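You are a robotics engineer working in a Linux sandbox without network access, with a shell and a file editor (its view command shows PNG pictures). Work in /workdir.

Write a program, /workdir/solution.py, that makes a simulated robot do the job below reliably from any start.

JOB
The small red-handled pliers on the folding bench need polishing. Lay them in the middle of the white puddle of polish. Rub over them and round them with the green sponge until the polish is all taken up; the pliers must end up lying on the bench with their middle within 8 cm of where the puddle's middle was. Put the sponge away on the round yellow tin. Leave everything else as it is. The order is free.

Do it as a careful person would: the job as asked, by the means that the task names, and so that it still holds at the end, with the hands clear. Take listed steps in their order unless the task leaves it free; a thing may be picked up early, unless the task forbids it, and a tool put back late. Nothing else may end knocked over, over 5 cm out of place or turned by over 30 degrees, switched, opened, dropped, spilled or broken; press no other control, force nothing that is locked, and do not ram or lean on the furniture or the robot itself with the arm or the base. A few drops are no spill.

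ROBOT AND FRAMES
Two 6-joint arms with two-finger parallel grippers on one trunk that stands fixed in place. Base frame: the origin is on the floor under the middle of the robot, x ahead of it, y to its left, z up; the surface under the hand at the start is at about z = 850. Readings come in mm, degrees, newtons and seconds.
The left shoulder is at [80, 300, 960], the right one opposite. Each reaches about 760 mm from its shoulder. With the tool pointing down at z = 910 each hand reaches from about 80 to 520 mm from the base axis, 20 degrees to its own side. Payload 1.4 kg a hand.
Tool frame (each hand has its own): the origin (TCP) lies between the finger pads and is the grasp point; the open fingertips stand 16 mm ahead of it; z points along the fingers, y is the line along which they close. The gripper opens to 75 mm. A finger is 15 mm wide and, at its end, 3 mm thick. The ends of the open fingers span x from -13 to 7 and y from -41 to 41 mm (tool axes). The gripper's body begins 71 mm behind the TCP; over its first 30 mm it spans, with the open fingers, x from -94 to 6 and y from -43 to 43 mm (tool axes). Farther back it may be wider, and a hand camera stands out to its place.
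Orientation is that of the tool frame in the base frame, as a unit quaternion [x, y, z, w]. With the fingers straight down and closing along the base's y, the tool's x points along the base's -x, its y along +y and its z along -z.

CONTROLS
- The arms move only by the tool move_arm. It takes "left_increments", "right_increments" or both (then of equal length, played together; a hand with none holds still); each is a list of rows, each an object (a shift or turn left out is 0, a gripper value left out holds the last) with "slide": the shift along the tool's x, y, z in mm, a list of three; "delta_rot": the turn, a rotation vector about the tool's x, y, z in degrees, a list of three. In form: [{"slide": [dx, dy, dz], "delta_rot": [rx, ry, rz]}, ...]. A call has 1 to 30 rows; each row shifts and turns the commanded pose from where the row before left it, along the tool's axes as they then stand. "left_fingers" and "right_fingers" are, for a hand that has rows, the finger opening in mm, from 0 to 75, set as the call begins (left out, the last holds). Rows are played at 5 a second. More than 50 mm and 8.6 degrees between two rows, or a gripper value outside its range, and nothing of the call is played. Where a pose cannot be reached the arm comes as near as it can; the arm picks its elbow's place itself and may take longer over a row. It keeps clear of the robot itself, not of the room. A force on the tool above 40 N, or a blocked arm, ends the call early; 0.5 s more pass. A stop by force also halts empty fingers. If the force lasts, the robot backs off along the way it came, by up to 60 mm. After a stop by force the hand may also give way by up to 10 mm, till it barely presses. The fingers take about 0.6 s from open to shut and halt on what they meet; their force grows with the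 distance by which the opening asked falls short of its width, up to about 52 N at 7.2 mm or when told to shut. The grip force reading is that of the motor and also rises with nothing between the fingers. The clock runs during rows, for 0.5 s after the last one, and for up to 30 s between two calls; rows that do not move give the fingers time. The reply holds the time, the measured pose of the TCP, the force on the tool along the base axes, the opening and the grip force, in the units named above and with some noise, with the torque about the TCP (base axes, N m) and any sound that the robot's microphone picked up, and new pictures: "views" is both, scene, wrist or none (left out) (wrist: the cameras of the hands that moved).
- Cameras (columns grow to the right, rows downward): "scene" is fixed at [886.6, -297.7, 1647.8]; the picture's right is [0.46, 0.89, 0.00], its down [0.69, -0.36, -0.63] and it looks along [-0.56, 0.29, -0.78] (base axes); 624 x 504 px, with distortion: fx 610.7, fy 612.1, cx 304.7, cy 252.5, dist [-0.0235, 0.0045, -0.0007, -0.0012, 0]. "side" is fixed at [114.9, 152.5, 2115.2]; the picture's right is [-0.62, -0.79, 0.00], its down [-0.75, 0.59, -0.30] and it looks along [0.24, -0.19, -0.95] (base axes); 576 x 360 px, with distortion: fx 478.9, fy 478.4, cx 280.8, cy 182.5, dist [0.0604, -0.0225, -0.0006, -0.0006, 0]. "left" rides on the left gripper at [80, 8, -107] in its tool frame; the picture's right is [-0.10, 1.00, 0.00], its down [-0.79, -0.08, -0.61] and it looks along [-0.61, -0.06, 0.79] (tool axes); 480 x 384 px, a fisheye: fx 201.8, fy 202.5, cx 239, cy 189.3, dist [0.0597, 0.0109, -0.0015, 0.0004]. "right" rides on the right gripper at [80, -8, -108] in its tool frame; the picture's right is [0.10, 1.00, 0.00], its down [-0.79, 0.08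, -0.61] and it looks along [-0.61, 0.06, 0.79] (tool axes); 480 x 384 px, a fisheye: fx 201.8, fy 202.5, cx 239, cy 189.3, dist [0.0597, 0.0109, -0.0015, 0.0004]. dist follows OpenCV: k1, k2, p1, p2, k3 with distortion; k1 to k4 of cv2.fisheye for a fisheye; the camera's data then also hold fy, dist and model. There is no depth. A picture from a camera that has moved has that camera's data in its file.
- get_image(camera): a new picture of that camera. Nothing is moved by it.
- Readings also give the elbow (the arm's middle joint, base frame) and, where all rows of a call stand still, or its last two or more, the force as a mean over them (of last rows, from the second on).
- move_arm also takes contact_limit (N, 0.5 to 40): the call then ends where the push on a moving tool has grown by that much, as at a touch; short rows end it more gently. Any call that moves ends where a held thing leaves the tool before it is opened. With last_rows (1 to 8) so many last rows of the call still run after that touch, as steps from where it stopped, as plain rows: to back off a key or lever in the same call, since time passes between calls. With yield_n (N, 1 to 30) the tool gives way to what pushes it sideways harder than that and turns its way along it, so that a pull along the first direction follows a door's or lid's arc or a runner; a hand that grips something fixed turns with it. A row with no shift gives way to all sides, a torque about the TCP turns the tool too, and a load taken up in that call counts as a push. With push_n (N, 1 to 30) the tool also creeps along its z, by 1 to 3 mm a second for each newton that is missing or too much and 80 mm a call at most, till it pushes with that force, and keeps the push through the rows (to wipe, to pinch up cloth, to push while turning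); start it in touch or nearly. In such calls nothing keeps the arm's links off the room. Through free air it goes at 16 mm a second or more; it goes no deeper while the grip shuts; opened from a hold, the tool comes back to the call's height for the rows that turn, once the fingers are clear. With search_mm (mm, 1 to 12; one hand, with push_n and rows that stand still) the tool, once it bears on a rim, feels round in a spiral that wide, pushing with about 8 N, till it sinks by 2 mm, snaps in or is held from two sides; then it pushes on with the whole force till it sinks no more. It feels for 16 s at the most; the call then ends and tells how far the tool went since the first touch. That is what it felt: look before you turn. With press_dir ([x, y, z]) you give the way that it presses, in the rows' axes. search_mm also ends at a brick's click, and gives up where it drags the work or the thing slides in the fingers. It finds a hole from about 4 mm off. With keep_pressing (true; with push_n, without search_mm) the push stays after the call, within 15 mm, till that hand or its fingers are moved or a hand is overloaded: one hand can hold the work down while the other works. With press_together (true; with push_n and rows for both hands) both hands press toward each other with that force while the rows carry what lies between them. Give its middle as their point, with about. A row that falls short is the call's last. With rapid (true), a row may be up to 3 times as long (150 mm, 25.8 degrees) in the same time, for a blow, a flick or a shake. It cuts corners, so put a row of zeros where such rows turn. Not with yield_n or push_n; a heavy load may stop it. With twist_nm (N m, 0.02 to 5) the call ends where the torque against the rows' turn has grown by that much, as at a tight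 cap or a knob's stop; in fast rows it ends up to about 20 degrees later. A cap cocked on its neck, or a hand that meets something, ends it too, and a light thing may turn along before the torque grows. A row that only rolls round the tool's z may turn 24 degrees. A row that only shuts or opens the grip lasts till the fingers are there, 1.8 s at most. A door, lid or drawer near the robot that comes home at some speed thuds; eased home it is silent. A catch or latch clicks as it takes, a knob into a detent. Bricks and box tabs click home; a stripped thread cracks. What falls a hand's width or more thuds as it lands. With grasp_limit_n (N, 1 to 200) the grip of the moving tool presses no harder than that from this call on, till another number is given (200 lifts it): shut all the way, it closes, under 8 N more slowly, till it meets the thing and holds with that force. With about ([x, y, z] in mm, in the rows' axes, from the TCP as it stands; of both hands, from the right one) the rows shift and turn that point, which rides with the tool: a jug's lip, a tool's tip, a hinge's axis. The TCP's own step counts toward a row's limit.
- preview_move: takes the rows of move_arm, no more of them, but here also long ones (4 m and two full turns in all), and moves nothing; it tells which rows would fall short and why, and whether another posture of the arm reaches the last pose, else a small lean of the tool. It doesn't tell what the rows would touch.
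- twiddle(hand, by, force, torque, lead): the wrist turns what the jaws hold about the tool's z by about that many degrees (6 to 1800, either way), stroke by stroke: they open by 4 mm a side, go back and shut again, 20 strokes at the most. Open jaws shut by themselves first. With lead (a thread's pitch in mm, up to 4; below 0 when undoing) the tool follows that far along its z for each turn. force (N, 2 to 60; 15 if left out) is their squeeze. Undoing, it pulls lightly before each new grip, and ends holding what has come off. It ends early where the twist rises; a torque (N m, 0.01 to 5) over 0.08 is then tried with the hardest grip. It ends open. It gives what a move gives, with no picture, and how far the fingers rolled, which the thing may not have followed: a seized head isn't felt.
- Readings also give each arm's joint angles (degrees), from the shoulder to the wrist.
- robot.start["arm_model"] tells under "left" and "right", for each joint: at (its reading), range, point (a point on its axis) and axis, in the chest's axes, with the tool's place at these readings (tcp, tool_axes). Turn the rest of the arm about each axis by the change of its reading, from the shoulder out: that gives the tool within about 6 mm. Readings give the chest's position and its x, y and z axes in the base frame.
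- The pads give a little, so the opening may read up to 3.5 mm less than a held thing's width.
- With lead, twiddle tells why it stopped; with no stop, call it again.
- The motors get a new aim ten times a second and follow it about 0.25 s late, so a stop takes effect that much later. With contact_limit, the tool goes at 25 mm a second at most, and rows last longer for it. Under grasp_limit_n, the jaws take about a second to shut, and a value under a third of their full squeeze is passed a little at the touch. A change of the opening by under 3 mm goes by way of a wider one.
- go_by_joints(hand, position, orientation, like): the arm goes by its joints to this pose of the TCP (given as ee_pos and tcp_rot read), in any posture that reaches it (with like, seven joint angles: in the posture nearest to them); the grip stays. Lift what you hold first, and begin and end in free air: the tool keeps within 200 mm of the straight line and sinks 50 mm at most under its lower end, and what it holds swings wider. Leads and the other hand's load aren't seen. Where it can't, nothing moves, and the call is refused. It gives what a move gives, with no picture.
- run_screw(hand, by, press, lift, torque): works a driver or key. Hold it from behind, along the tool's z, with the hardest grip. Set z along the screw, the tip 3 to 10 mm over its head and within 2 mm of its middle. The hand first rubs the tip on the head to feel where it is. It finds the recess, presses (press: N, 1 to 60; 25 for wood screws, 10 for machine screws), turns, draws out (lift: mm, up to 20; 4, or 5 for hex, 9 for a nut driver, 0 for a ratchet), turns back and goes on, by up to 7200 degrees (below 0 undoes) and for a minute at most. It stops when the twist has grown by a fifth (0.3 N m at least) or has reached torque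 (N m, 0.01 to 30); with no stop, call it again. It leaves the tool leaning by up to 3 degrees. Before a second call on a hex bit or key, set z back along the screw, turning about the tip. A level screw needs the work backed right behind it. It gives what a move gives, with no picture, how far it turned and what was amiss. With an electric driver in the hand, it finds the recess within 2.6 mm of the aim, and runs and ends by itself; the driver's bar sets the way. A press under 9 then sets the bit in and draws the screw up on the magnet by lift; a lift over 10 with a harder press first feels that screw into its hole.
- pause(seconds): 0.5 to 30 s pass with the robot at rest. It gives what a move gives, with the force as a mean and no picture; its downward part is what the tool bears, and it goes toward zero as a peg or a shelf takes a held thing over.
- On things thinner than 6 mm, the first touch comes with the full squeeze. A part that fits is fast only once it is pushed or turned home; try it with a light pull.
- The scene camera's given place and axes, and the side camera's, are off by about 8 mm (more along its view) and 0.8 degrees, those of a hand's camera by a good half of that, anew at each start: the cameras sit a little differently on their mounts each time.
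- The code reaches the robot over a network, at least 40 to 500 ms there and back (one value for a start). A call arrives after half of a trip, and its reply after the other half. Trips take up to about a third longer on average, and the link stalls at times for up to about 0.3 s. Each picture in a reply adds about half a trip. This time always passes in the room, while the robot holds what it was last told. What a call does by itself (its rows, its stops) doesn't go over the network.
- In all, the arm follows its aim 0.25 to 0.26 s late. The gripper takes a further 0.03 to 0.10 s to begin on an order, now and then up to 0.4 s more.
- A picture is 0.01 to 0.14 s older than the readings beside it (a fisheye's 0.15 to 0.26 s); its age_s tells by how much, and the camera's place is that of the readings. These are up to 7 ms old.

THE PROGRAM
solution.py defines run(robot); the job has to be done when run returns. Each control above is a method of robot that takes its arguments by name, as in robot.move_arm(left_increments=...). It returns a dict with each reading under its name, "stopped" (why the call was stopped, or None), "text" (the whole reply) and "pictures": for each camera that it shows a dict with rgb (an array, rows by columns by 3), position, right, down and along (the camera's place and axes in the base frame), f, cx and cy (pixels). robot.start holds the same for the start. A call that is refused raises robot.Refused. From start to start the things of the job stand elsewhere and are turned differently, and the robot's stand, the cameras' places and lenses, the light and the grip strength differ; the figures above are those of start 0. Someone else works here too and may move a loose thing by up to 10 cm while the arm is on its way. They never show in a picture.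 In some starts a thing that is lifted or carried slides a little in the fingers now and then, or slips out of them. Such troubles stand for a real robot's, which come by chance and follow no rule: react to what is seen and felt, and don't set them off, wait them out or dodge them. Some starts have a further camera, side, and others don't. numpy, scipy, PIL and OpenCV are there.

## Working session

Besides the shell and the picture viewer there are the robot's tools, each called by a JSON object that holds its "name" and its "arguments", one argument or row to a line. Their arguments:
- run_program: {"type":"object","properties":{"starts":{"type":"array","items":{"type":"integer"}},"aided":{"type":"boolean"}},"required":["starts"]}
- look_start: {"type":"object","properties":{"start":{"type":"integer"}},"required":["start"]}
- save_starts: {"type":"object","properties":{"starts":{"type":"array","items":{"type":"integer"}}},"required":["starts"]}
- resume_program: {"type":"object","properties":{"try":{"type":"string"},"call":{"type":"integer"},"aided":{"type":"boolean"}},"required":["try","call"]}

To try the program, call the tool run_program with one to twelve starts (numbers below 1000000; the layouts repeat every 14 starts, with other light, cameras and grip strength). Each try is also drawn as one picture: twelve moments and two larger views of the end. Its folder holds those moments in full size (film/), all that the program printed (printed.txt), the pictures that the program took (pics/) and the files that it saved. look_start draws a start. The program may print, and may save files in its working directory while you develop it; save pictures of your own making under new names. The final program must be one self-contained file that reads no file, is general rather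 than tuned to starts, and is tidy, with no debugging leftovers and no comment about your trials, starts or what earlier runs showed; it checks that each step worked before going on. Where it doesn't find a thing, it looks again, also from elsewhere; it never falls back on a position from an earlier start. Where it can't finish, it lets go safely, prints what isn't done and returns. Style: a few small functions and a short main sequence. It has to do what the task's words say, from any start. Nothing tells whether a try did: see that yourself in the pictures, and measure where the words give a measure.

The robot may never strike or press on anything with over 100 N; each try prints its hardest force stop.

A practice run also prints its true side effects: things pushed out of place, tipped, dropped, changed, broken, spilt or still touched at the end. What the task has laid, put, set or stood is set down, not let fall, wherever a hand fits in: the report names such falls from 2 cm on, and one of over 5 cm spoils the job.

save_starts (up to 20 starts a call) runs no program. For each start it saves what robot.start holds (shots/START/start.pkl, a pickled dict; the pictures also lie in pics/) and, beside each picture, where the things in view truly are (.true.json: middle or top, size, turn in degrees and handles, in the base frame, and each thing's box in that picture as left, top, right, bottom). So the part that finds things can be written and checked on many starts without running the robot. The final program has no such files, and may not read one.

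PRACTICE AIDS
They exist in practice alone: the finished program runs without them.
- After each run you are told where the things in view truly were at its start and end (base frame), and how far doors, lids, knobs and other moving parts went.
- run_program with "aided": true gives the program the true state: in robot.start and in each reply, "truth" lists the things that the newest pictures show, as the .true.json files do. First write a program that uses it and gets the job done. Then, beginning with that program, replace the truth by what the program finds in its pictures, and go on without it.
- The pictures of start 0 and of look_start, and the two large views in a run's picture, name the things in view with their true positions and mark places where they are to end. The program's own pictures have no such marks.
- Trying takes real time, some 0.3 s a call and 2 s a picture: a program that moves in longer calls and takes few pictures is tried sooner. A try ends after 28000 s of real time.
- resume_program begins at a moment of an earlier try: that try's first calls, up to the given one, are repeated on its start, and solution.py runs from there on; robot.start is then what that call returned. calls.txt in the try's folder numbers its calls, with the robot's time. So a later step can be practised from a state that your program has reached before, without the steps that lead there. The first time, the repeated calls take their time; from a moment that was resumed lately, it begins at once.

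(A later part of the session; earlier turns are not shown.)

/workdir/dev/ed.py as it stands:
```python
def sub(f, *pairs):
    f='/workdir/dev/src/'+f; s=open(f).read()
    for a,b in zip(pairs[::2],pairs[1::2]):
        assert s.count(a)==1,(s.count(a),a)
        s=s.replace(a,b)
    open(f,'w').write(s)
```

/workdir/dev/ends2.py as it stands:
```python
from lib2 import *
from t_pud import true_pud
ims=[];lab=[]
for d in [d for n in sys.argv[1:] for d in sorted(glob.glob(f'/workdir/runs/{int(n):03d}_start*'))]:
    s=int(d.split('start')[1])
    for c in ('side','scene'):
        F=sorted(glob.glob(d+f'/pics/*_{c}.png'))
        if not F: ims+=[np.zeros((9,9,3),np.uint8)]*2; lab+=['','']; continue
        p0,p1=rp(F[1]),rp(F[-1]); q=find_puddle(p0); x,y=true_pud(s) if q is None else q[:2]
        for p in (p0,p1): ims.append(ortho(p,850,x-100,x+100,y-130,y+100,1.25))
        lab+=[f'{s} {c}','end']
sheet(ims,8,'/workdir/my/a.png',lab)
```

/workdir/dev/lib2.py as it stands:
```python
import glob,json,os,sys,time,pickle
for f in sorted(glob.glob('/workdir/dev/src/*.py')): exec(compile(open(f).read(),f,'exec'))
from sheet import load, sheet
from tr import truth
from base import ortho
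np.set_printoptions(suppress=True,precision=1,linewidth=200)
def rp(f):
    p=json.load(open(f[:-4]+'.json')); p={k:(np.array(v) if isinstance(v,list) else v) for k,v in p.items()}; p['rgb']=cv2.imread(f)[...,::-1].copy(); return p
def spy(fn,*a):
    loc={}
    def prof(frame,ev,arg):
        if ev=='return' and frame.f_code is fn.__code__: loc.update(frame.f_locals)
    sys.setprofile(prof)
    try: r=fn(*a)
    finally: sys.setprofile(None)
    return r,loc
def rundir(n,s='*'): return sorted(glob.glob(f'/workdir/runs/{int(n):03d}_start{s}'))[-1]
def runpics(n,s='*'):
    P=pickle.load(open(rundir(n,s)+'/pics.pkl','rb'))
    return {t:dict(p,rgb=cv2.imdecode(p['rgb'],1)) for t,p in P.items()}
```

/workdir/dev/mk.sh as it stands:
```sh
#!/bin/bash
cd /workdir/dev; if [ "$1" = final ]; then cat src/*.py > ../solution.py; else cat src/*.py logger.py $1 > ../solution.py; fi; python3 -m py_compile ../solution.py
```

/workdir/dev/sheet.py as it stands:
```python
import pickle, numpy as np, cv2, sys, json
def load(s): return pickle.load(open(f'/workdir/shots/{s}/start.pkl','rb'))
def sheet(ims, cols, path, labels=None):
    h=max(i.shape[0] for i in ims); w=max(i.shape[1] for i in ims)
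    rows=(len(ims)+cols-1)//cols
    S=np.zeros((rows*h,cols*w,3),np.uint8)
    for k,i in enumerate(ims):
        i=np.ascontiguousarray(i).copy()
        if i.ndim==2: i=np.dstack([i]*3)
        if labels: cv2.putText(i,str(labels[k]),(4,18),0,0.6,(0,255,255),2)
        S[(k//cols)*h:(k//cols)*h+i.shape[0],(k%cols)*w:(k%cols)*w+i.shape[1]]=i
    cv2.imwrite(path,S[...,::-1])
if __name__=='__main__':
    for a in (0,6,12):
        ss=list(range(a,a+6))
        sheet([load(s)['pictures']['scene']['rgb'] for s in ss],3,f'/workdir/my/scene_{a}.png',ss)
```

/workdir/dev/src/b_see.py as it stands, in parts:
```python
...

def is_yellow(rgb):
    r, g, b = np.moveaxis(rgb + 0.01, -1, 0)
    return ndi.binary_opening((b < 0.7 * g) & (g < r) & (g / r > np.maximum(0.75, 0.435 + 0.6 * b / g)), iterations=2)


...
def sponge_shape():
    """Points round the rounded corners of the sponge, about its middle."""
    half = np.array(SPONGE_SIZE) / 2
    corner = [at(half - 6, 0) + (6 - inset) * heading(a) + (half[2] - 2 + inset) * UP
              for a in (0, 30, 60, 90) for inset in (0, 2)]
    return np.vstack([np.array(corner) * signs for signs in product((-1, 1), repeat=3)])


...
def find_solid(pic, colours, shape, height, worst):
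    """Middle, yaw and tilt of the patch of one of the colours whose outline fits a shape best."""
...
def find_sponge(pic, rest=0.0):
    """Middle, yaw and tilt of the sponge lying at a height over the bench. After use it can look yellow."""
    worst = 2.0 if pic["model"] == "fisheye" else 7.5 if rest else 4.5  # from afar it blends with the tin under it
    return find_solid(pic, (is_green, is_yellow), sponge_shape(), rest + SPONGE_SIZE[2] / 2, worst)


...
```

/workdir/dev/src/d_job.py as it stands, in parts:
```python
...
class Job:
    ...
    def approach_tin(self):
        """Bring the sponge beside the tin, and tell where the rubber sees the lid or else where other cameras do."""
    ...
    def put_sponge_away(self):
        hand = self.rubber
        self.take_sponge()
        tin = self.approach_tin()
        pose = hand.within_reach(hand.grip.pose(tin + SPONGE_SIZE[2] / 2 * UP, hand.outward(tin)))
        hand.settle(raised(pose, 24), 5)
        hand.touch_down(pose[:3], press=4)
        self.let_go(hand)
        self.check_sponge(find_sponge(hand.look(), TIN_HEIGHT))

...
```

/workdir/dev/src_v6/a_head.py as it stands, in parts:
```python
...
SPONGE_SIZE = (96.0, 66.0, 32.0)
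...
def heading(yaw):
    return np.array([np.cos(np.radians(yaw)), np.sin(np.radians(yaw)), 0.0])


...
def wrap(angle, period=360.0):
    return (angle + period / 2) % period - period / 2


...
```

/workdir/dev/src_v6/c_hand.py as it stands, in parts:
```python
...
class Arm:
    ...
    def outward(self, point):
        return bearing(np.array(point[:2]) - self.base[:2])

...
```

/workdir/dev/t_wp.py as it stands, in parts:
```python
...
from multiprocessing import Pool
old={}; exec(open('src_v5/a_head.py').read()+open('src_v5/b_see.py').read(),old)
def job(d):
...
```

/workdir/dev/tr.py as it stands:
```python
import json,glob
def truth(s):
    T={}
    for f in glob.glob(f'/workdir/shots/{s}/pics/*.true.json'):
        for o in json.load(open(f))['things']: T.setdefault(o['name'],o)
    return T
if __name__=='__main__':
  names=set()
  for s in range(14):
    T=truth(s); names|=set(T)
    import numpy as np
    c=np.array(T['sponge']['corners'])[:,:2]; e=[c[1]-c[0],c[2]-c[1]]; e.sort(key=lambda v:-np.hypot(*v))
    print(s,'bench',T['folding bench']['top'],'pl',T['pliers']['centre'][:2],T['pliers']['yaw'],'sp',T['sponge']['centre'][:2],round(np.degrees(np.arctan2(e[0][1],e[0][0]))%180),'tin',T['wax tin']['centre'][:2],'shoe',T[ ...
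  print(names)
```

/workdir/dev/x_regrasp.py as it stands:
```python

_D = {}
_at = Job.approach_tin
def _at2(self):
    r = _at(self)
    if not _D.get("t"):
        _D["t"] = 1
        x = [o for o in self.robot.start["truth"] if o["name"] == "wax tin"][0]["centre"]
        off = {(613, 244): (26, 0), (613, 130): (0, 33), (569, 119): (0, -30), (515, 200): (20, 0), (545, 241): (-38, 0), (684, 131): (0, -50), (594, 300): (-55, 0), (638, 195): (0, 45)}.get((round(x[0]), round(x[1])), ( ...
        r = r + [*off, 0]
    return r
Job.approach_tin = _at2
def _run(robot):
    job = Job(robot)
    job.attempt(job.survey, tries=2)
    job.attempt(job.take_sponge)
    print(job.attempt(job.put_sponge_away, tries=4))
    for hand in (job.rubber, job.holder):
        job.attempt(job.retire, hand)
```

View /workdir/my/a.png

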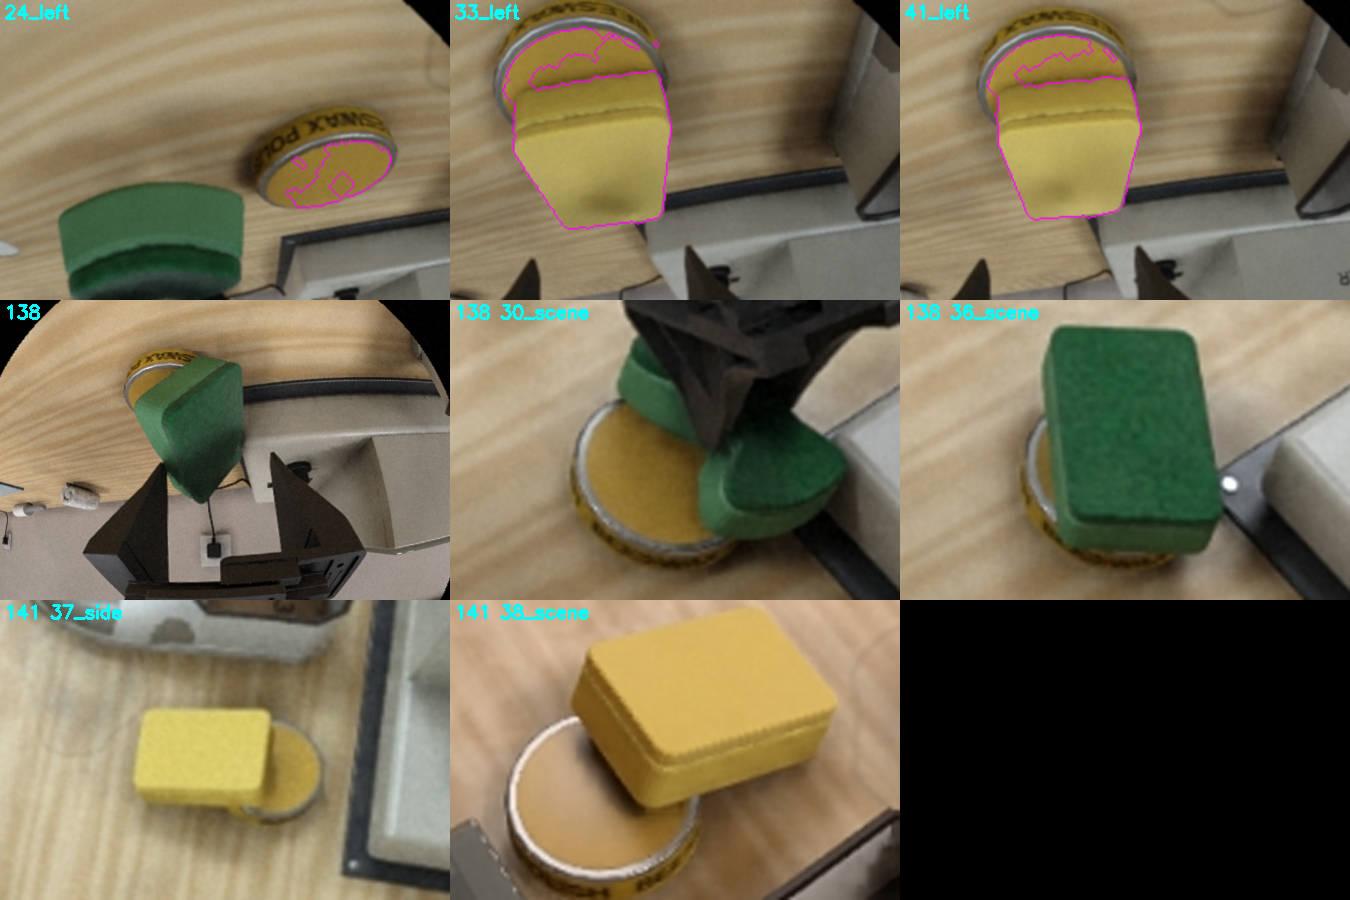

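```bash
cd /workdir/dev; cat > t_y5.py <<'EOF'
from lib2 import *
from multiprocessing import Pool
D=pickle.load(open('/tmp/yellow2.pkl','rb'))
for s in (145,141,146,147,143,144):
    for n,p in runpics(39,s).items():
        if int(n.split('_')[0])>32 and not n.endswith('right') and (s in(145,141) or n.endswith('left')): D[f'039/{s}/{n}']=p
for d in sorted(glob.glob('/workdir/runs/03[178]_start*')):
    for c in ('side','scene'):
        F=sorted(glob.glob(d+f'/pics/*_{c}.png'))
        if F and d[-3:]!='145': D[f'end/{d[-3:]}/{c}']=rp(F[-1])
def yel(rgb,lo):
    r, g, b = np.moveaxis(rgb + 0.01, -1, 0)
    return ndi.binary_opening((b < 0.7 * g) & (g < r) & (g / r > np.maximum(lo, 0.435 + 0.6 * b / g)), iterations=2)
def one(k):
    p=D[k]
    if k.startswith('010/1'): return
    w=2.0 if p['model']=='fisheye' else 7.5
    if find_solid(p,(is_green,),sponge_shape(),34,w) is not None: return
    line=k; R=[]
    for lo in (.75,.775,.8,.83):
        r,loc=spy(find_solid,p,(partial(yel,lo=lo),),sponge_shape(),34,w)
        R.append((loc['best'],r))
        line+=' | None' if r is None else ' | %s %4.0f t%2.0f e%.1f'%(r[0].round(),wrap(r[1],180),np.degrees(np.arccos(r[2][2,2])),loc['best'])
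    b=min(R,key=lambda x:x[0])[1]; a=R[0][1]
    if a is not None and np.linalg.norm(a[0]-b[0])<4 and abs(wrap(a[1]-b[1],180))<4: return
    if a is None and b is None: return
    return line
with Pool(2) as P:
    for l in P.map(one,sorted(D)):
        if l: print(l)
EOF
time python3 t_y5.py
```

```text
039/141/35_side | None | [541. 293. 884.]    8 t 0 e2.2 | [539. 297. 884.]    9 t 0 e3.8 | None
039/141/37_side | None | [541. 294. 884.]    6 t 0 e2.3 | [539. 298. 884.]    7 t 0 e4.0 | None
039/141/79_side | [616. 301. 884.]   -1 t 0 e3.4 | [616. 303. 884.]    3 t 0 e2.9 | [618. 307. 884.]    1 t 0 e2.3 | None
039/141/81_side | [616. 302. 884.]   -1 t 0 e3.5 | [616. 303. 884.]    1 t 0 e2.8 | [618. 306. 884.]    1 t 0 e2.5 | None
039/141/83_side | [614. 298. 884.]    4 t 0 e5.4 | [615. 301. 884.]    4 t 0 e3.8 | [618. 307. 884.]    1 t 0 e2.4 | None
039/145/33_left | None | [554. 198. 894.]  -10 t 5 e1.2 | [559. 196. 897.]  -11 t 4 e1.4 | None
039/145/35_side | [541. 188. 884.]  -11 t 0 e6.0 | [547. 190. 884.]  -14 t 0 e1.5 | [548. 192. 884.]  -12 t 0 e1.9 | None
039/145/37_side | [541. 188. 884.]  -11 t 0 e6.0 | [547. 190. 884.]  -13 t 0 e1.5 | [548. 192. 884.]  -12 t 0 e1.9 | None
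039/145/38_side | [541. 188. 884.]  -10 t 0 e6.1 | [547. 190. 884.]  -13 t 0 e1.5 | [548. 192. 884.]  -13 t 0 e2.0 | None
039/145/41_left | None | [555. 196. 895.]  -10 t 4 e1.0 | [560. 195. 898.]  -11 t 5 e1.3 | None
039/145/46_left | None | [554. 199. 893.]  -10 t 1 e1.0 | [557. 199. 895.]  -10 t 5 e1.1 | None
039/145/48_side | [541. 188. 884.]  -10 t 0 e6.0 | [547. 190. 884.]  -13 t 0 e1.5 | [548. 192. 884.]  -12 t 0 e1.9 | None
039/145/51_left | None | [554. 196. 895.]  -10 t 4 e1.0 | [560. 195. 898.]  -10 t 5 e1.2 | None
039/145/56_left | None | [554. 200. 894.]  -10 t 2 e1.5 | [558. 199. 895.]  -10 t 6 e1.1 | None
039/145/61_left | None | [555. 197. 895.]   -9 t 5 e1.3 | [560. 195. 898.]  -10 t 5 e1.3 | None
039/145/66_left | None | [554. 201. 894.]  -10 t 2 e1.5 | [558. 200. 897.]  -10 t 7 e1.5 | None
039/145/69_side | [541. 188. 884.]  -10 t 0 e6.0 | [547. 190. 884.]  -13 t 0 e1.5 | [548. 192. 884.]  -13 t 0 e2.2 | None
039/146/54_left | [544. 150. 914.]   -9 t 2 e1.8 | [544. 150. 914.]   -9 t 2 e1.7 | [538. 159. 901.]   10 t26 e1.3 | None
end/113/side | [610. 302. 884.]    0 t 0 e4.1 | [611. 303. 884.]   -0 t 0 e3.7 | [614. 306. 884.]   -3 t 0 e2.9 | None
end/120/side | [593. 264. 884.]   -1 t 0 e3.4 | [595. 266. 884.]   -2 t 0 e2.6 | [595. 268. 884.]   -2 t 0 e1.8 | None
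end/123/side | [642. 168. 884.]  -12 t 0 e3.0 | [643. 174. 884.]  -13 t 0 e2.3 | [643. 177. 884.]  -14 t 0 e4.9 | None
end/127/side | [611. 281. 884.]    0 t 0 e4.0 | [614. 283. 884.]   -3 t 0 e2.5 | [617. 285. 884.]   -3 t 0 e1.9 | None
end/131/side | [537. 203. 884.]  -14 t 0 e2.5 | [537. 203. 884.]  -14 t 0 e2.3 | [540. 208. 884.]  -13 t 0 e1.9 | None
end/139/side | [698. 141. 884.]  -16 t 0 e2.6 | [698. 140. 884.]  -16 t 0 e2.1 | [702. 141. 884.]  -15 t 0 e2.0 | None
real	0m36.195s
user	0m59.482s
sys	0m7.152s
```

```bash
cd /workdir/dev; cat > e.py <<'EOF'
from ed import sub
sub("b_see.py",
'''def is_yellow(rgb):''','''def is_yellow(rgb, hue):''',
'''np.maximum(0.75, 0.435''','''np.maximum(hue, 0.435''',
'''    return find_solid(pic, (is_green, is_yellow), sponge_shape(), rest + SPONGE_SIZE[2] / 2, worst)
''',
'''    colours = is_green, partial(is_yellow, hue=0.75), partial(is_yellow, hue=0.775)
    return find_solid(pic, colours, sponge_shape(), rest + SPONGE_SIZE[2] / 2, worst)
''')
sub("d_job.py",
'''        tin = self.approach_tin()
''',
'''        tin = self.approach_tin() - 6 * heading(hand.outward(self.tin))  # coming down, the soft arm glides outward
''')
EOF
python3 e.py; sed -i 's/(515, 200): (20, 0)/(515, 200): (24, 0)/; s/(638, 195): (0, 45)/(638, 195): (-10, -40)/; s/(545, 241): (-38, 0)/(545, 241): (46, 0)/; s/(594, 300): (-55, 0)/(594, 300): (-50, 0)/' x_regrasp.py; ./mk.sh x_regrasp.py
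```

```text
(no output)
```

{"name": "run_program", "arguments": {
  "starts": [145,146,141,138,131],
  "aided": true
}}

```text
start 145: the program ran to its end; ended at 87 s after 75 calls; force stops 0; side effects: none; picture: runs/040_start145/film.png
truly, at the start (base frame, mm): pliers middle [425.0, -103.0, 858.0], turned -100.0 degrees; folding bench top [688.0, -300.0, 850.0], turned -90.0 degrees; sponge middle [431.0, 83.0, 866.0]; wax tin middle [515.0, 200.0, 859.0], turned 6.0 degrees; shoe middle [508.0, 381.0, 887.0], turned -90.0 degrees; shoe middle [508.0, 499.0, 887.0], turned -90.0 degrees; shoe dryer dial middle [738.0, 255.0, 914.0], turned to 0.0 degrees (shut 0.0, open 90.0); ironing pad middle [578.0, -700.0, 854.0], turned -90.0 degrees; tea towel middle [578.0, -703.0, 859.0], its own corners [[429.0, -506.0, 859.0], [429.0, -868.0, 862.0], [709.0, -887.0, 860.0], [708.0, -526.0, 865.0]], 100% lying open
truly, at the end (base frame, mm): pliers middle [425.0, -103.0, 858.0], turned -100.0 degrees; folding bench top [688.0, -300.0, 850.0], turned -90.0 degrees; sponge middle [524.0, 197.0, 884.0]; wax tin middle [515.0, 200.0, 859.0], turned 6.0 degrees; shoe middle [508.0, 381.0, 887.0], turned -90.0 degrees; shoe middle [508.0, 499.0, 887.0], turned -90.0 degrees
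truly, parts that move: shoe dryer dial turns from 0 (shut) to 90 (open) degrees: 0 at the start, 0 to 0 on the way, 0 at the end; shoe dryer lid turns from 0 (shut) to 100 (open) degrees: -0 at the start, -0 to -0 on the way, -0 at the end
Trouble: the sponge does not lie on the middle of the tin.
True

start 146: the program ran to its end; ended at 84 s after 70 calls; force stops 0; side effects: none; picture: runs/040_start146/film.png
truly, at the start (base frame, mm): pliers middle [446.0, -265.0, 858.0], turned -167.0 degrees; folding bench top [688.0, -250.0, 850.0], turned -90.0 degrees; sponge middle [395.0, 20.0, 866.0]; wax tin middle [545.0, 241.0, 859.0], turned 117.0 degrees; shoe middle [508.0, 431.0, 887.0], turned -90.0 degrees; shoe middle [508.0, 549.0, 887.0], turned -90.0 degrees; shoe dryer dial middle [738.0, 305.0, 914.0], turned to 0.0 degrees (shut 0.0, open 90.0); ironing pad middle [578.0, -650.0, 854.0], turned -90.0 degrees; tea towel middle [578.0, -653.0, 859.0], its own corners [[429.0, -456.0, 859.0], [429.0, -818.0, 862.0], [709.0, -837.0, 860.0], [708.0, -476.0, 865.0]], 100% lying open
truly, at the end (base frame, mm): pliers middle [446.0, -265.0, 858.0], turned -167.0 degrees; folding bench top [688.0, -250.0, 850.0], turned -90.0 degrees; sponge middle [550.0, 241.0, 884.0]; wax tin middle [545.0, 241.0, 859.0], turned 117.0 degrees; shoe middle [508.0, 431.0, 887.0], turned -90.0 degrees; shoe middle [508.0, 549.0, 887.0], turned -90.0 degrees
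truly, parts that move: shoe dryer dial turns from 0 (shut) to 90 (open) degrees: 0 at the start, 0 to 0 on the way, 0 at the end; shoe dryer lid turns from 0 (shut) to 100 (open) degrees: -0 at the start, -0 to -0 on the way, -0 at the end
Trouble: the sponge does not lie on the middle of the tin.
True

start 141: the program ran to its end; ended at 94 s after 66 calls; force stops 0; side effects: none; picture: runs/040_start141/film.png
truly, at the start (base frame, mm): pliers middle [404.0, -184.0, 858.0], turned -166.0 degrees; folding bench top [688.0, -250.0, 850.0], turned -90.0 degrees; sponge middle [474.0, 156.0, 866.0]; wax tin middle [594.0, 300.0, 859.0], turned 160.0 degrees; shoe middle [508.0, 431.0, 887.0], turned -90.0 degrees; shoe middle [508.0, 549.0, 887.0], turned -90.0 degrees; shoe dryer dial middle [738.0, 305.0, 914.0], turned to 0.0 degrees (shut 0.0, open 90.0); ironing pad middle [578.0, -650.0, 854.0], turned -90.0 degrees; tea towel middle [578.0, -653.0, 859.0], its own corners [[429.0, -456.0, 859.0], [429.0, -818.0, 862.0], [709.0, -837.0, 860.0], [708.0, -476.0, 865.0]], 100% lying open
truly, at the end (base frame, mm): pliers middle [404.0, -184.0, 858.0], turned -166.0 degrees; folding bench top [688.0, -250.0, 850.0], turned -90.0 degrees; sponge middle [605.0, 302.0, 884.0]; wax tin middle [595.0, 300.0, 859.0], turned 160.0 degrees; shoe middle [508.0, 431.0, 887.0], turned -90.0 degrees; shoe middle [508.0, 549.0, 887.0], turned -90.0 degrees
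truly, parts that move: shoe dryer dial turns from 0 (shut) to 90 (open) degrees: 0 at the start, 0 to 0 on the way, 0 at the end; shoe dryer lid turns from 0 (shut) to 100 (open) degrees: -0 at the start, -0 to -0 on the way, -0 at the end
Trouble: the sponge does not lie on the middle of the tin.
True

start 138: the program ran to its end; ended at 100 s after 68 calls; force stops 0; side effects: none; picture: runs/040_start138/film.png
truly, at the start (base frame, mm): pliers middle [409.0, -93.0, 858.0], turned -79.0 degrees; folding bench top [688.0, -250.0, 850.0], turned -90.0 degrees; sponge middle [396.0, 189.0, 866.0]; wax tin middle [638.0, 195.0, 859.0], turned -8.0 degrees; shoe middle [508.0, 431.0, 887.0], turned -90.0 degrees; shoe middle [508.0, 549.0, 887.0], turned -90.0 degrees; shoe dryer dial middle [738.0, 305.0, 914.0], turned to 0.0 degrees (shut 0.0, open 90.0); ironing pad middle [578.0, -650.0, 854.0], turned -90.0 degrees; tea towel middle [578.0, -653.0, 859.0], its own corners [[429.0, -456.0, 859.0], [429.0, -818.0, 862.0], [709.0, -837.0, 860.0], [708.0, -476.0, 865.0]], 100% lying open
truly, at the end (base frame, mm): pliers middle [409.0, -93.0, 858.0], turned -79.0 degrees; folding bench top [688.0, -250.0, 850.0], turned -90.0 degrees; sponge middle [644.0, 195.0, 884.0]; wax tin middle [638.0, 195.0, 859.0], turned -7.0 degrees; shoe middle [508.0, 431.0, 887.0], turned -90.0 degrees; shoe middle [508.0, 549.0, 887.0], turned -90.0 degrees
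truly, parts that move: shoe dryer dial turns from 0 (shut) to 90 (open) degrees: 0 at the start, 0 to 0 on the way, 0 at the end; shoe dryer lid turns from 0 (shut) to 100 (open) degrees: -0 at the start, -0 to -0 on the way, -0 at the end
Trouble: the sponge does not lie on the middle of the tin.
True

start 131: the program ran to its end; ended at 125 s after 69 calls; force stops 0; side effects: none; picture: runs/040_start131/film.png
truly, at the start (base frame, mm): pliers middle [425.0, -103.0, 858.0], turned -100.0 degrees; folding bench top [688.0, -300.0, 850.0], turned -90.0 degrees; sponge middle [431.0, 83.0, 866.0]; wax tin middle [515.0, 200.0, 859.0], turned 6.0 degrees; shoe middle [508.0, 381.0, 887.0], turned -90.0 degrees; shoe middle [508.0, 499.0, 887.0], turned -90.0 degrees; shoe dryer dial middle [738.0, 255.0, 914.0], turned to 0.0 degrees (shut 0.0, open 90.0); ironing pad middle [578.0, -700.0, 854.0], turned -90.0 degrees; tea towel middle [578.0, -703.0, 859.0], its own corners [[429.0, -506.0, 859.0], [429.0, -868.0, 862.0], [709.0, -887.0, 860.0], [708.0, -526.0, 865.0]], 100% lying open
truly, at the end (base frame, mm): pliers middle [425.0, -103.0, 858.0], turned -100.0 degrees; folding bench top [688.0, -300.0, 850.0], turned -90.0 degrees; sponge middle [522.0, 200.0, 884.0]; wax tin middle [515.0, 200.0, 859.0], turned 6.0 degrees; shoe middle [508.0, 381.0, 887.0], turned -90.0 degrees; shoe middle [508.0, 499.0, 887.0], turned -90.0 degrees
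truly, parts that move: shoe dryer dial turns from 0 (shut) to 90 (open) degrees: 0 at the start, 0 to 0 on the way, 0 at the end; shoe dryer lid turns from 0 (shut) to 100 (open) degrees: -0 at the start, -0 to -0 on the way, -0 at the end
Trouble: the sponge does not lie on the middle of the tin.
True
```

```bash
cd /workdir/dev; cat > t_y6.py <<'EOF'
from lib2 import *
from multiprocessing import Pool
Y=partial(is_yellow,hue=.75),partial(is_yellow,hue=.775)
def test(tag,p):
    w=2.0 if p['model']=='fisheye' else 4.5
    y,ly=spy(find_solid,p,Y,sponge_shape(),16,w)
    if y is None: return []
    g,lg=spy(find_solid,p,(is_green,),sponge_shape(),16,w)
    return [f"{tag} yellow {y[0]} e{ly['best']:.1f} green {g and g[0]} e{lg['best']:.1f} {'WINS' if ly['best']<lg['best'] else ''}"]
def one(s):
    P=load(s)['pictures']
    return sum((test(f'{s} {c}',P[c]) for c in ('side','scene') if c in P),[])
def two(d):
    F=sorted(glob.glob(d+'/pics/*_left.png'))[1:3]+[f for c in('side','scene') for f in sorted(glob.glob(d+f'/pics/*_{c}.png'))[1:2]]
    return sum((test(f[14:],rp(f)) for f in F),[])
with Pool(2) as P:
    for l in P.map(one,[int(x) for x in os.listdir('/workdir/shots')])+P.map(two,sorted(glob.glob('/workdir/runs/03[178]_*'))):
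        for x in l: print(x)
EOF
time python3 t_y6.py
```

```text
real	0m34.417s
user	0m58.657s
sys	0m6.246s
```

```bash
cd /workdir/dev; sed 's/else 4.5/else 7.5/; s/,16,w/,34,w/g' t_y6.py > t_y7.py; time python3 t_y7.py > /tmp/y7.txt; wc -l /tmp/y7.txt; grep -c WINS /tmp/y7.txt; grep WINS /tmp/y7.txt | head; sed 's/.*yellow [^e]*e\([0-9.]*\) .*/\1/' /tmp/y7.txt | sort -n | head -20 | tr '\n' ' '; head -8 /tmp/y7.txt
```

```text
0 /tmp/y7.txt
0
real	0m32.170s
user	0m55.587s
sys	0m5.865s
```

```bash
cd /workdir/dev; ./mk.sh final; awk 'length>120' ../solution.py; wc -l ../solution.py; grep -n "truth\|pickle\|open(" ../solution.py
```

```text
988 ../solution.py
```

{"name": "run_program", "arguments": {
  "starts": [148,149,150,151,152,153,154,155,156,157,158,159]
}}

```text
start 148: the program ran to its end; ended at 354 s after 179 calls; force stops 0; side effects: none; picture: runs/041_start148/film.png
truly, at the start (base frame, mm): pliers middle [494.0, -184.0, 858.0], turned 92.0 degrees; folding bench top [738.0, -250.0, 850.0], turned -90.0 degrees; sponge middle [436.0, 196.0, 866.0]; wax tin middle [570.0, 276.0, 859.0], turned 26.0 degrees; shoe middle [558.0, 431.0, 887.0], turned -90.0 degrees; shoe middle [558.0, 549.0, 887.0], turned -90.0 degrees; shoe dryer dial middle [788.0, 305.0, 914.0], turned to 0.0 degrees (shut 0.0, open 90.0); ironing pad middle [628.0, -650.0, 854.0], turned -90.0 degrees; tea towel middle [628.0, -653.0, 859.0], its own corners [[479.0, -456.0, 859.0], [479.0, -818.0, 862.0], [759.0, -837.0, 860.0], [758.0, -476.0, 865.0]], 100% lying open
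truly, at the end (base frame, mm): pliers middle [573.0, 26.0, 858.0], turned -2.0 degrees; folding bench top [738.0, -250.0, 850.0], turned -90.0 degrees; sponge middle [569.0, 273.0, 884.0]; wax tin middle [570.0, 276.0, 859.0], turned 26.0 degrees; shoe middle [558.0, 431.0, 887.0], turned -90.0 degrees; shoe middle [558.0, 549.0, 887.0], turned -90.0 degrees
truly, parts that move: shoe dryer dial turns from 0 (shut) to 90 (open) degrees: 0 at the start, 0 to 0 on the way, 0 at the end; shoe dryer lid turns from 0 (shut) to 100 (open) degrees: -0 at the start, -0 to -0 on the way, -0 at the end

start 149: the program ran to its end; ended at 394 s after 205 calls; force stops 0; side effects: none; picture: runs/041_start149/film.png
truly, at the start (base frame, mm): pliers middle [548.0, -188.0, 858.0], turned -116.0 degrees; folding bench top [688.0, -200.0, 850.0], turned -90.0 degrees; sponge middle [507.0, 209.0, 866.0]; wax tin middle [561.0, 339.0, 859.0], turned 59.0 degrees; shoe middle [508.0, 481.0, 887.0], turned -90.0 degrees; shoe middle [508.0, 599.0, 887.0], turned -90.0 degrees; shoe dryer dial middle [738.0, 355.0, 914.0], turned to 0.0 degrees (shut 0.0, open 90.0); ironing pad middle [578.0, -600.0, 854.0], turned -90.0 degrees; tea towel middle [578.0, -603.0, 859.0], its own corners [[429.0, -406.0, 859.0], [429.0, -768.0, 862.0], [709.0, -787.0, 860.0], [708.0, -426.0, 865.0]], 100% lying open
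truly, at the end (base frame, mm): pliers middle [517.0, 76.0, 858.0], turned -169.0 degrees; folding bench top [688.0, -200.0, 850.0], turned -90.0 degrees; sponge middle [562.0, 347.0, 884.0]; wax tin middle [561.0, 339.0, 859.0], turned 58.0 degrees; shoe middle [508.0, 481.0, 887.0], turned -90.0 degrees; shoe middle [508.0, 599.0, 887.0], turned -90.0 degrees; ironing pad middle [578.0, -600.0, 854.0], turned -90.0 degrees; tea towel middle [578.0, -603.0, 859.0], its own corners [[429.0, -406.0, 859.0], [429.0, -768.0, 862.0], [709.0, -787.0, 860.0], [708.0, -426.0, 865.0]], 100% lying open
truly, parts that move: shoe dryer dial turns from 0 (shut) to 90 (open) degrees: 0 at the start, 0 to 0 on the way, 0 at the end; shoe dryer lid turns from 0 (shut) to 100 (open) degrees: -0 at the start, -0 to -0 on the way, -0 at the end
Trouble: the left hand was out of reach.
Trouble: the left hand was out of reach.
Trouble: the left hand was out of reach.
Trouble: the pliers slipped out of the right hand.

start 150: the program ran to its end; ended at 385 s after 176 calls; force stops 0; side effects: none; picture: runs/041_start150/film.png
truly, at the start (base frame, mm): pliers middle [403.0, -222.0, 858.0], turned -166.0 degrees; folding bench top [688.0, -300.0, 850.0], turned -90.0 degrees; sponge middle [409.0, 110.0, 866.0]; wax tin middle [682.0, 118.0, 859.0], turned -103.0 degrees; shoe middle [508.0, 381.0, 887.0], turned -90.0 degrees; shoe middle [508.0, 499.0, 887.0], turned -90.0 degrees; shoe dryer dial middle [738.0, 255.0, 914.0], turned to 0.0 degrees (shut 0.0, open 90.0); ironing pad middle [578.0, -700.0, 854.0], turned -90.0 degrees; tea towel middle [578.0, -703.0, 859.0], its own corners [[429.0, -506.0, 859.0], [429.0, -868.0, 862.0], [709.0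, -887.0, 860.0], [708.0, -526.0, 865.0]], 100% lying open
truly, at the end (base frame, mm): pliers middle [539.0, -8.0, 858.0], turned 159.0 degrees; folding bench top [688.0, -300.0, 850.0], turned -90.0 degrees; sponge middle [677.0, 125.0, 884.0]; wax tin middle [682.0, 118.0, 859.0], turned -103.0 degrees; shoe middle [508.0, 381.0, 887.0], turned -90.0 degrees; shoe middle [508.0, 499.0, 887.0], turned -90.0 degrees
truly, parts that move: shoe dryer dial turns from 0 (shut) to 90 (open) degrees: 0 at the start, 0 to 0 on the way, 0 at the end; shoe dryer lid turns from 0 (shut) to 100 (open) degrees: -0 at the start, -0 to -0 on the way, -0 at the end

start 151: the program ran to its end; ended at 396 s after 183 calls; force stops 0; side effects: none; picture: runs/041_start151/film.png
truly, at the start (base frame, mm): pliers middle [585.0, -230.0, 858.0], turned 91.0 degrees; folding bench top [688.0, -250.0, 850.0], turned -90.0 degrees; sponge middle [462.0, 255.0, 866.0]; wax tin middle [636.0, 168.0, 859.0], turned 155.0 degrees; shoe middle [508.0, 431.0, 887.0], turned -90.0 degrees; shoe middle [508.0, 549.0, 887.0], turned -90.0 degrees; shoe dryer dial middle [738.0, 305.0, 914.0], turned to 0.0 degrees (shut 0.0, open 90.0); ironing pad middle [578.0, -650.0, 854.0], turned -90.0 degrees; tea towel middle [578.0, -653.0, 859.0], its own corners [[429.0, -456.0, 859.0], [429.0, -818.0, 862.0], [709.0, -837.0, 860.0], [708.0, -476.0, 865.0]], 100% lying open
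truly, at the end (base frame, mm): pliers middle [526.0, 38.0, 858.0], turned 174.0 degrees; folding bench top [688.0, -250.0, 850.0], turned -90.0 degrees; sponge middle [641.0, 166.0, 884.0]; wax tin middle [636.0, 168.0, 859.0], turned 155.0 degrees; shoe middle [508.0, 431.0, 887.0], turned -90.0 degrees; shoe middle [508.0, 549.0, 887.0], turned -90.0 degrees
truly, parts that move: shoe dryer dial turns from 0 (shut) to 90 (open) degrees: 0 at the start, 0 to 0 on the way, 0 at the end; shoe dryer lid turns from 0 (shut) to 100 (open) degrees: -0 at the start, -0 to -0 on the way, -0 at the end
Trouble: the right hand does not find the pliers.
Trouble: the fingers did not close on the pliers as they should.

start 152: the program ran to its end; ended at 388 s after 165 calls; force stops 0; side effects: none; picture: runs/041_start152/film.png
truly, at the start (base frame, mm): pliers middle [409.0, -93.0, 858.0], turned -79.0 degrees; folding bench top [688.0, -250.0, 850.0], turned -90.0 degrees; sponge middle [396.0, 189.0, 866.0]; wax tin middle [638.0, 195.0, 859.0], turned -8.0 degrees; shoe middle [508.0, 431.0, 887.0], turned -90.0 degrees; shoe middle [508.0, 549.0, 887.0], turned -90.0 degrees; shoe dryer dial middle [738.0, 305.0, 914.0], turned to 0.0 degrees (shut 0.0, open 90.0); ironing pad middle [578.0, -650.0, 854.0], turned -90.0 degrees; tea towel middle [578.0, -653.0, 859.0], its own corners [[429.0, -456.0, 859.0], [429.0, -818.0, 862.0], [709.0, -837.0, 860.0], [708.0, -476.0, 865.0]], 100% lying open
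truly, at the end (base frame, mm): pliers middle [519.0, 30.0, 858.0], turned 178.0 degrees; folding bench top [688.0, -250.0, 850.0], turned -90.0 degrees; sponge middle [636.0, 189.0, 884.0]; wax tin middle [638.0, 195.0, 859.0], turned -8.0 degrees; shoe middle [508.0, 431.0, 887.0], turned -90.0 degrees; shoe middle [508.0, 549.0, 887.0], turned -90.0 degrees
truly, parts that move: shoe dryer dial turns from 0 (shut) to 90 (open) degrees: 0 at the start, 0 to 0 on the way, 0 at the end; shoe dryer lid turns from 0 (shut) to 100 (open) degrees: -0 at the start, -0 to -0 on the way, -0 at the end

start 153: the program ran to its end; ended at 309 s after 163 calls; force stops 0; side effects: none; picture: runs/041_start153/film.png
truly, at the start (base frame, mm): pliers middle [532.0, -227.0, 858.0], turned 36.0 degrees; folding bench top [688.0, -300.0, 850.0], turned -90.0 degrees; sponge middle [424.0, 138.0, 866.0]; wax tin middle [688.0, 138.0, 859.0], turned -31.0 degrees; shoe middle [508.0, 381.0, 887.0], turned -90.0 degrees; shoe middle [508.0, 499.0, 887.0], turned -90.0 degrees; shoe dryer dial middle [738.0, 255.0, 914.0], turned to 0.0 degrees (shut 0.0, open 90.0); ironing pad middle [578.0, -700.0, 854.0], turned -90.0 degrees; tea towel middle [578.0, -703.0, 859.0], its own corners [[429.0, -506.0, 859.0], [429.0, -868.0, 862.0], [709.0, -887.0, 860.0], [708.0, -526.0, 865.0]], 100% lying open
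truly, at the end (base frame, mm): pliers middle [533.0, -18.0, 858.0], turned -19.0 degrees; folding bench top [688.0, -300.0, 850.0], turned -90.0 degrees; sponge middle [690.0, 136.0, 884.0]; wax tin middle [688.0, 138.0, 859.0], turned -31.0 degrees; shoe middle [508.0, 381.0, 887.0], turned -90.0 degrees; shoe middle [508.0, 499.0, 887.0], turned -90.0 degrees
truly, parts that move: shoe dryer dial turns from 0 (shut) to 90 (open) degrees: 0 at the start, 0 to 0 on the way, 0 at the end; shoe dryer lid turns from 0 (shut) to 100 (open) degrees: -0 at the start, -0 to -0 on the way, -0 at the end
Trouble: the right hand does not find the pliers.

start 154: the program ran to its end; ended at 556 s after 229 calls; force stops 0; side effects: none; picture: runs/041_start154/film.png
truly, at the start (base frame, mm): pliers middle [454.0, -261.0, 858.0], turned 3.0 degrees; folding bench top [738.0, -400.0, 850.0], turned -90.0 degrees; sponge middle [462.0, 93.0, 866.0]; wax tin middle [687.0, 18.0, 859.0], turned 64.0 degrees; shoe middle [558.0, 281.0, 887.0], turned -90.0 degrees; shoe middle [558.0, 399.0, 887.0], turned -90.0 degrees; shoe dryer dial middle [788.0, 155.0, 914.0], turned to 0.0 degrees (shut 0.0, open 90.0)
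truly, at the end (base frame, mm): pliers middle [559.0, -160.0, 858.0], turned -42.0 degrees; folding bench top [738.0, -400.0, 850.0], turned -90.0 degrees; sponge middle [686.0, 27.0, 884.0]; wax tin middle [687.0, 18.0, 859.0], turned 64.0 degrees; shoe middle [558.0, 281.0, 887.0], turned -90.0 degrees; shoe middle [558.0, 399.0, 887.0], turned -90.0 degrees
truly, parts that move: shoe dryer dial turns from 0 (shut) to 90 (open) degrees: 0 at the start, 0 to 0 on the way, 0 at the end; shoe dryer lid turns from 0 (shut) to 100 (open) degrees: -0 at the start, -0 to -0 on the way, -0 at the end
Trouble: the right hand does not find the pliers.
Trouble: the pliers slipped out of the right hand.
Trouble: the pliers slipped out of the right hand.

start 155: the program ran to its end; ended at 321 s after 161 calls; force stops 0; side effects: none; picture: runs/041_start155/film.png
truly, at the start (base frame, mm): pliers middle [404.0, -184.0, 858.0], turned -166.0 degrees; folding bench top [688.0, -250.0, 850.0], turned -90.0 degrees; sponge middle [474.0, 156.0, 866.0]; wax tin middle [594.0, 300.0, 859.0], turned 160.0 degrees; shoe middle [508.0, 431.0, 887.0], turned -90.0 degrees; shoe middle [508.0, 549.0, 887.0], turned -90.0 degrees; shoe dryer dial middle [738.0, 305.0, 914.0], turned to 0.0 degrees (shut 0.0, open 90.0); ironing pad middle [578.0, -650.0, 854.0], turned -90.0 degrees; tea towel middle [578.0, -653.0, 859.0], its own corners [[429.0, -456.0, 859.0], [429.0, -818.0, 862.0], [709.0, -837.0, 860.0], [708.0, -476.0, 865.0]], 100% lying open
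truly, at the end (base frame, mm): pliers middle [524.0, 39.0, 858.0], turned 174.0 degrees; folding bench top [688.0, -250.0, 850.0], turned -90.0 degrees; sponge middle [600.0, 301.0, 884.0]; wax tin middle [594.0, 300.0, 859.0], turned 160.0 degrees; shoe middle [508.0, 431.0, 887.0], turned -90.0 degrees; shoe middle [508.0, 549.0, 887.0], turned -90.0 degrees
truly, parts that move: shoe dryer dial turns from 0 (shut) to 90 (open) degrees: 0 at the start, 0 to 0 on the way, 0 at the end; shoe dryer lid turns from 0 (shut) to 100 (open) degrees: -0 at the start, -0 to -0 on the way, -0 at the end

start 156: the program ran to its end; ended at 323 s after 159 calls; force stops 0; side effects: none; picture: runs/041_start156/film.png
truly, at the start (base frame, mm): pliers middle [525.0, -188.0, 858.0], turned 39.0 degrees; folding bench top [688.0, -250.0, 850.0], turned -90.0 degrees; sponge middle [381.0, 97.0, 866.0]; wax tin middle [613.0, 244.0, 859.0], turned -37.0 degrees; shoe middle [508.0, 431.0, 887.0], turned -90.0 degrees; shoe middle [508.0, 549.0, 887.0], turned -90.0 degrees; shoe dryer dial middle [738.0, 305.0, 914.0], turned to 0.0 degrees (shut 0.0, open 90.0); ironing pad middle [578.0, -650.0, 854.0], turned -90.0 degrees; tea towel middle [578.0, -653.0, 859.0], its own corners [[429.0, -456.0, 859.0], [429.0, -818.0, 862.0], [709.0, -837.0, 860.0], [708.0, -476.0, 865.0]], 100% lying open
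truly, at the end (base frame, mm): pliers middle [527.0, 33.0, 858.0], turned -2.0 degrees; folding bench top [688.0, -250.0, 850.0], turned -90.0 degrees; sponge middle [612.0, 243.0, 884.0]; wax tin middle [613.0, 244.0, 859.0], turned -37.0 degrees; shoe middle [508.0, 431.0, 887.0], turned -90.0 degrees; shoe middle [508.0, 549.0, 887.0], turned -90.0 degrees
truly, parts that move: shoe dryer dial turns from 0 (shut) to 90 (open) degrees: 0 at the start, 0 to 0 on the way, 0 at the end; shoe dryer lid turns from 0 (shut) to 100 (open) degrees: -0 at the start, -0 to -0 on the way, -0 at the end

start 157: the program ran to its end; ended at 321 s after 157 calls; force stops 0; side effects: none; picture: runs/041_start157/film.png
truly, at the start (base frame, mm): pliers middle [428.0, -176.0, 858.0], turned -18.0 degrees; folding bench top [688.0, -300.0, 850.0], turned -90.0 degrees; sponge middle [433.0, 175.0, 866.0]; wax tin middle [613.0, 130.0, 859.0], turned 59.0 degrees; shoe middle [508.0, 381.0, 887.0], turned -90.0 degrees; shoe middle [508.0, 499.0, 887.0], turned -90.0 degrees; shoe dryer dial middle [738.0, 255.0, 914.0], turned to 0.0 degrees (shut 0.0, open 90.0); ironing pad middle [578.0, -700.0, 854.0], turned -90.0 degrees; tea towel middle [578.0, -703.0, 859.0], its own corners [[429.0, -506.0, 859.0], [429.0, -868.0, 862.0], [709.0, -887.0, 860.0], [708.0, -526.0, 865.0]], 100% lying open
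truly, at the end (base frame, mm): pliers middle [524.0, -38.0, 858.0], turned -18.0 degrees; folding bench top [688.0, -300.0, 850.0], turned -90.0 degrees; sponge middle [608.0, 130.0, 884.0]; wax tin middle [613.0, 130.0, 859.0], turned 59.0 degrees; shoe middle [508.0, 381.0, 887.0], turned -90.0 degrees; shoe middle [508.0, 499.0, 887.0], turned -90.0 degrees
truly, parts that move: shoe dryer dial turns from 0 (shut) to 90 (open) degrees: 0 at the start, 0 to 0 on the way, 0 at the end; shoe dryer lid turns from 0 (shut) to 100 (open) degrees: -0 at the start, -0 to -0 on the way, -0 at the end

start 158: the program ran to its end; ended at 292 s after 156 calls; force stops 0; side effects: none; picture: runs/041_start158/film.png
truly, at the start (base frame, mm): pliers middle [504.0, -169.0, 858.0], turned -20.0 degrees; folding bench top [688.0, -300.0, 850.0], turned -90.0 degrees; sponge middle [389.0, 161.0, 866.0]; wax tin middle [569.0, 119.0, 859.0], turned 100.0 degrees; shoe middle [508.0, 381.0, 887.0], turned -90.0 degrees; shoe middle [508.0, 499.0, 887.0], turned -90.0 degrees; shoe dryer dial middle [738.0, 255.0, 914.0], turned to 0.0 degrees (shut 0.0, open 90.0); ironing pad middle [578.0, -700.0, 854.0], turned -90.0 degrees; tea towel middle [578.0, -703.0, 859.0], its own corners [[429.0, -506.0, 859.0], [429.0, -868.0, 862.0], [709.0, -887.0, 860.0], [708.0, -526.0, 865.0]], 100% lying open
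truly, at the end (base frame, mm): pliers middle [532.0, -20.0, 858.0], turned -19.0 degrees; folding bench top [688.0, -300.0, 850.0], turned -90.0 degrees; sponge middle [560.0, 119.0, 884.0]; wax tin middle [569.0, 119.0, 859.0], turned 100.0 degrees; shoe middle [508.0, 381.0, 887.0], turned -90.0 degrees; shoe middle [508.0, 499.0, 887.0], turned -90.0 degrees
truly, parts that move: shoe dryer dial turns from 0 (shut) to 90 (open) degrees: 0 at the start, 0 to 0 on the way, 0 at the end

start 159: the program ran to its end; ended at 384 s after 173 calls; force stops 0; side effects: none; picture: runs/041_start159/film.png
truly, at the start (base frame, mm): pliers middle [425.0, -103.0, 858.0], turned -100.0 degrees; folding bench top [688.0, -300.0, 850.0], turned -90.0 degrees; sponge middle [431.0, 83.0, 866.0]; wax tin middle [515.0, 200.0, 859.0], turned 6.0 degrees; shoe middle [508.0, 381.0, 887.0], turned -90.0 degrees; shoe middle [508.0, 499.0, 887.0], turned -90.0 degrees; shoe dryer dial middle [738.0, 255.0, 914.0], turned to 0.0 degrees (shut 0.0, open 90.0); ironing pad middle [578.0, -700.0, 854.0], turned -90.0 degrees; tea towel middle [578.0, -703.0, 859.0], its own corners [[429.0, -506.0, 859.0], [429.0, -868.0, 862.0], [709.0, -887.0, 860.0], [708.0, -526.0, 865.0]], 100% lying open
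truly, at the end (base frame, mm): pliers middle [528.0, -15.0, 858.0], turned 163.0 degrees; folding bench top [688.0, -300.0, 850.0], turned -90.0 degrees; sponge middle [521.0, 195.0, 884.0]; wax tin middle [515.0, 200.0, 859.0], turned 6.0 degrees; shoe middle [508.0, 381.0, 887.0], turned -90.0 degrees; shoe middle [508.0, 499.0, 887.0], turned -90.0 degrees
truly, parts that move: shoe dryer dial turns from 0 (shut) to 90 (open) degrees: 0 at the start, 0 to 0 on the way, 0 at the end; shoe dryer lid turns from 0 (shut) to 100 (open) degrees: -0 at the start, -0 to -0 on the way, -0 at the end
```

```bash
cd /workdir/dev; python3 ends2.py 41; cp /workdir/my/a.png /workdir/my/ends41.png; for s in 149 151; do ls /workdir/runs/041_start$s/pics | grep png | tr '\n' ' ' | sed 's/.png//g'; echo; done
```

```text
000_left 000_right 000_scene 000_side 004_side 005_scene 006_side 007_side 008_side 009_side 010_side 014_right 016_right 035_side 036_side 040_left 042_left 045_left 059_scene 063_right 065_right 106_scene 124_scene 134_left 137_scene 138_scene 139_side 140_scene 143_right 145_right 161_left 163_scene 164_scene 165_side 166_scene 169_right 171_right 187_scene 196_left 199_scene 200_scene 201_side 210_left 212_scene 213_scene 214_side 223_left 225_scene 226_scene 227_side 229_left 230_scene 231_side 237_left 239_scene 240_side 241_scene 242_scene 
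000_left 000_right 000_scene 000_side 004_side 005_scene 006_side 007_side 008_side 009_side 010_side 014_right 017_right 020_side 024_right 026_right 043_side 047_right 050_right 065_side 066_side 070_left 073_left 082_side 085_right 088_right 125_side 140_side 148_left 151_side 152_side 153_scene 154_side 157_right 159_right 175_side 184_left 187_side 188_side 189_scene 198_left 200_side 201_side 202_scene 204_left 205_side 206_scene 213_left 215_side 216_scene 217_side 218_side 
```

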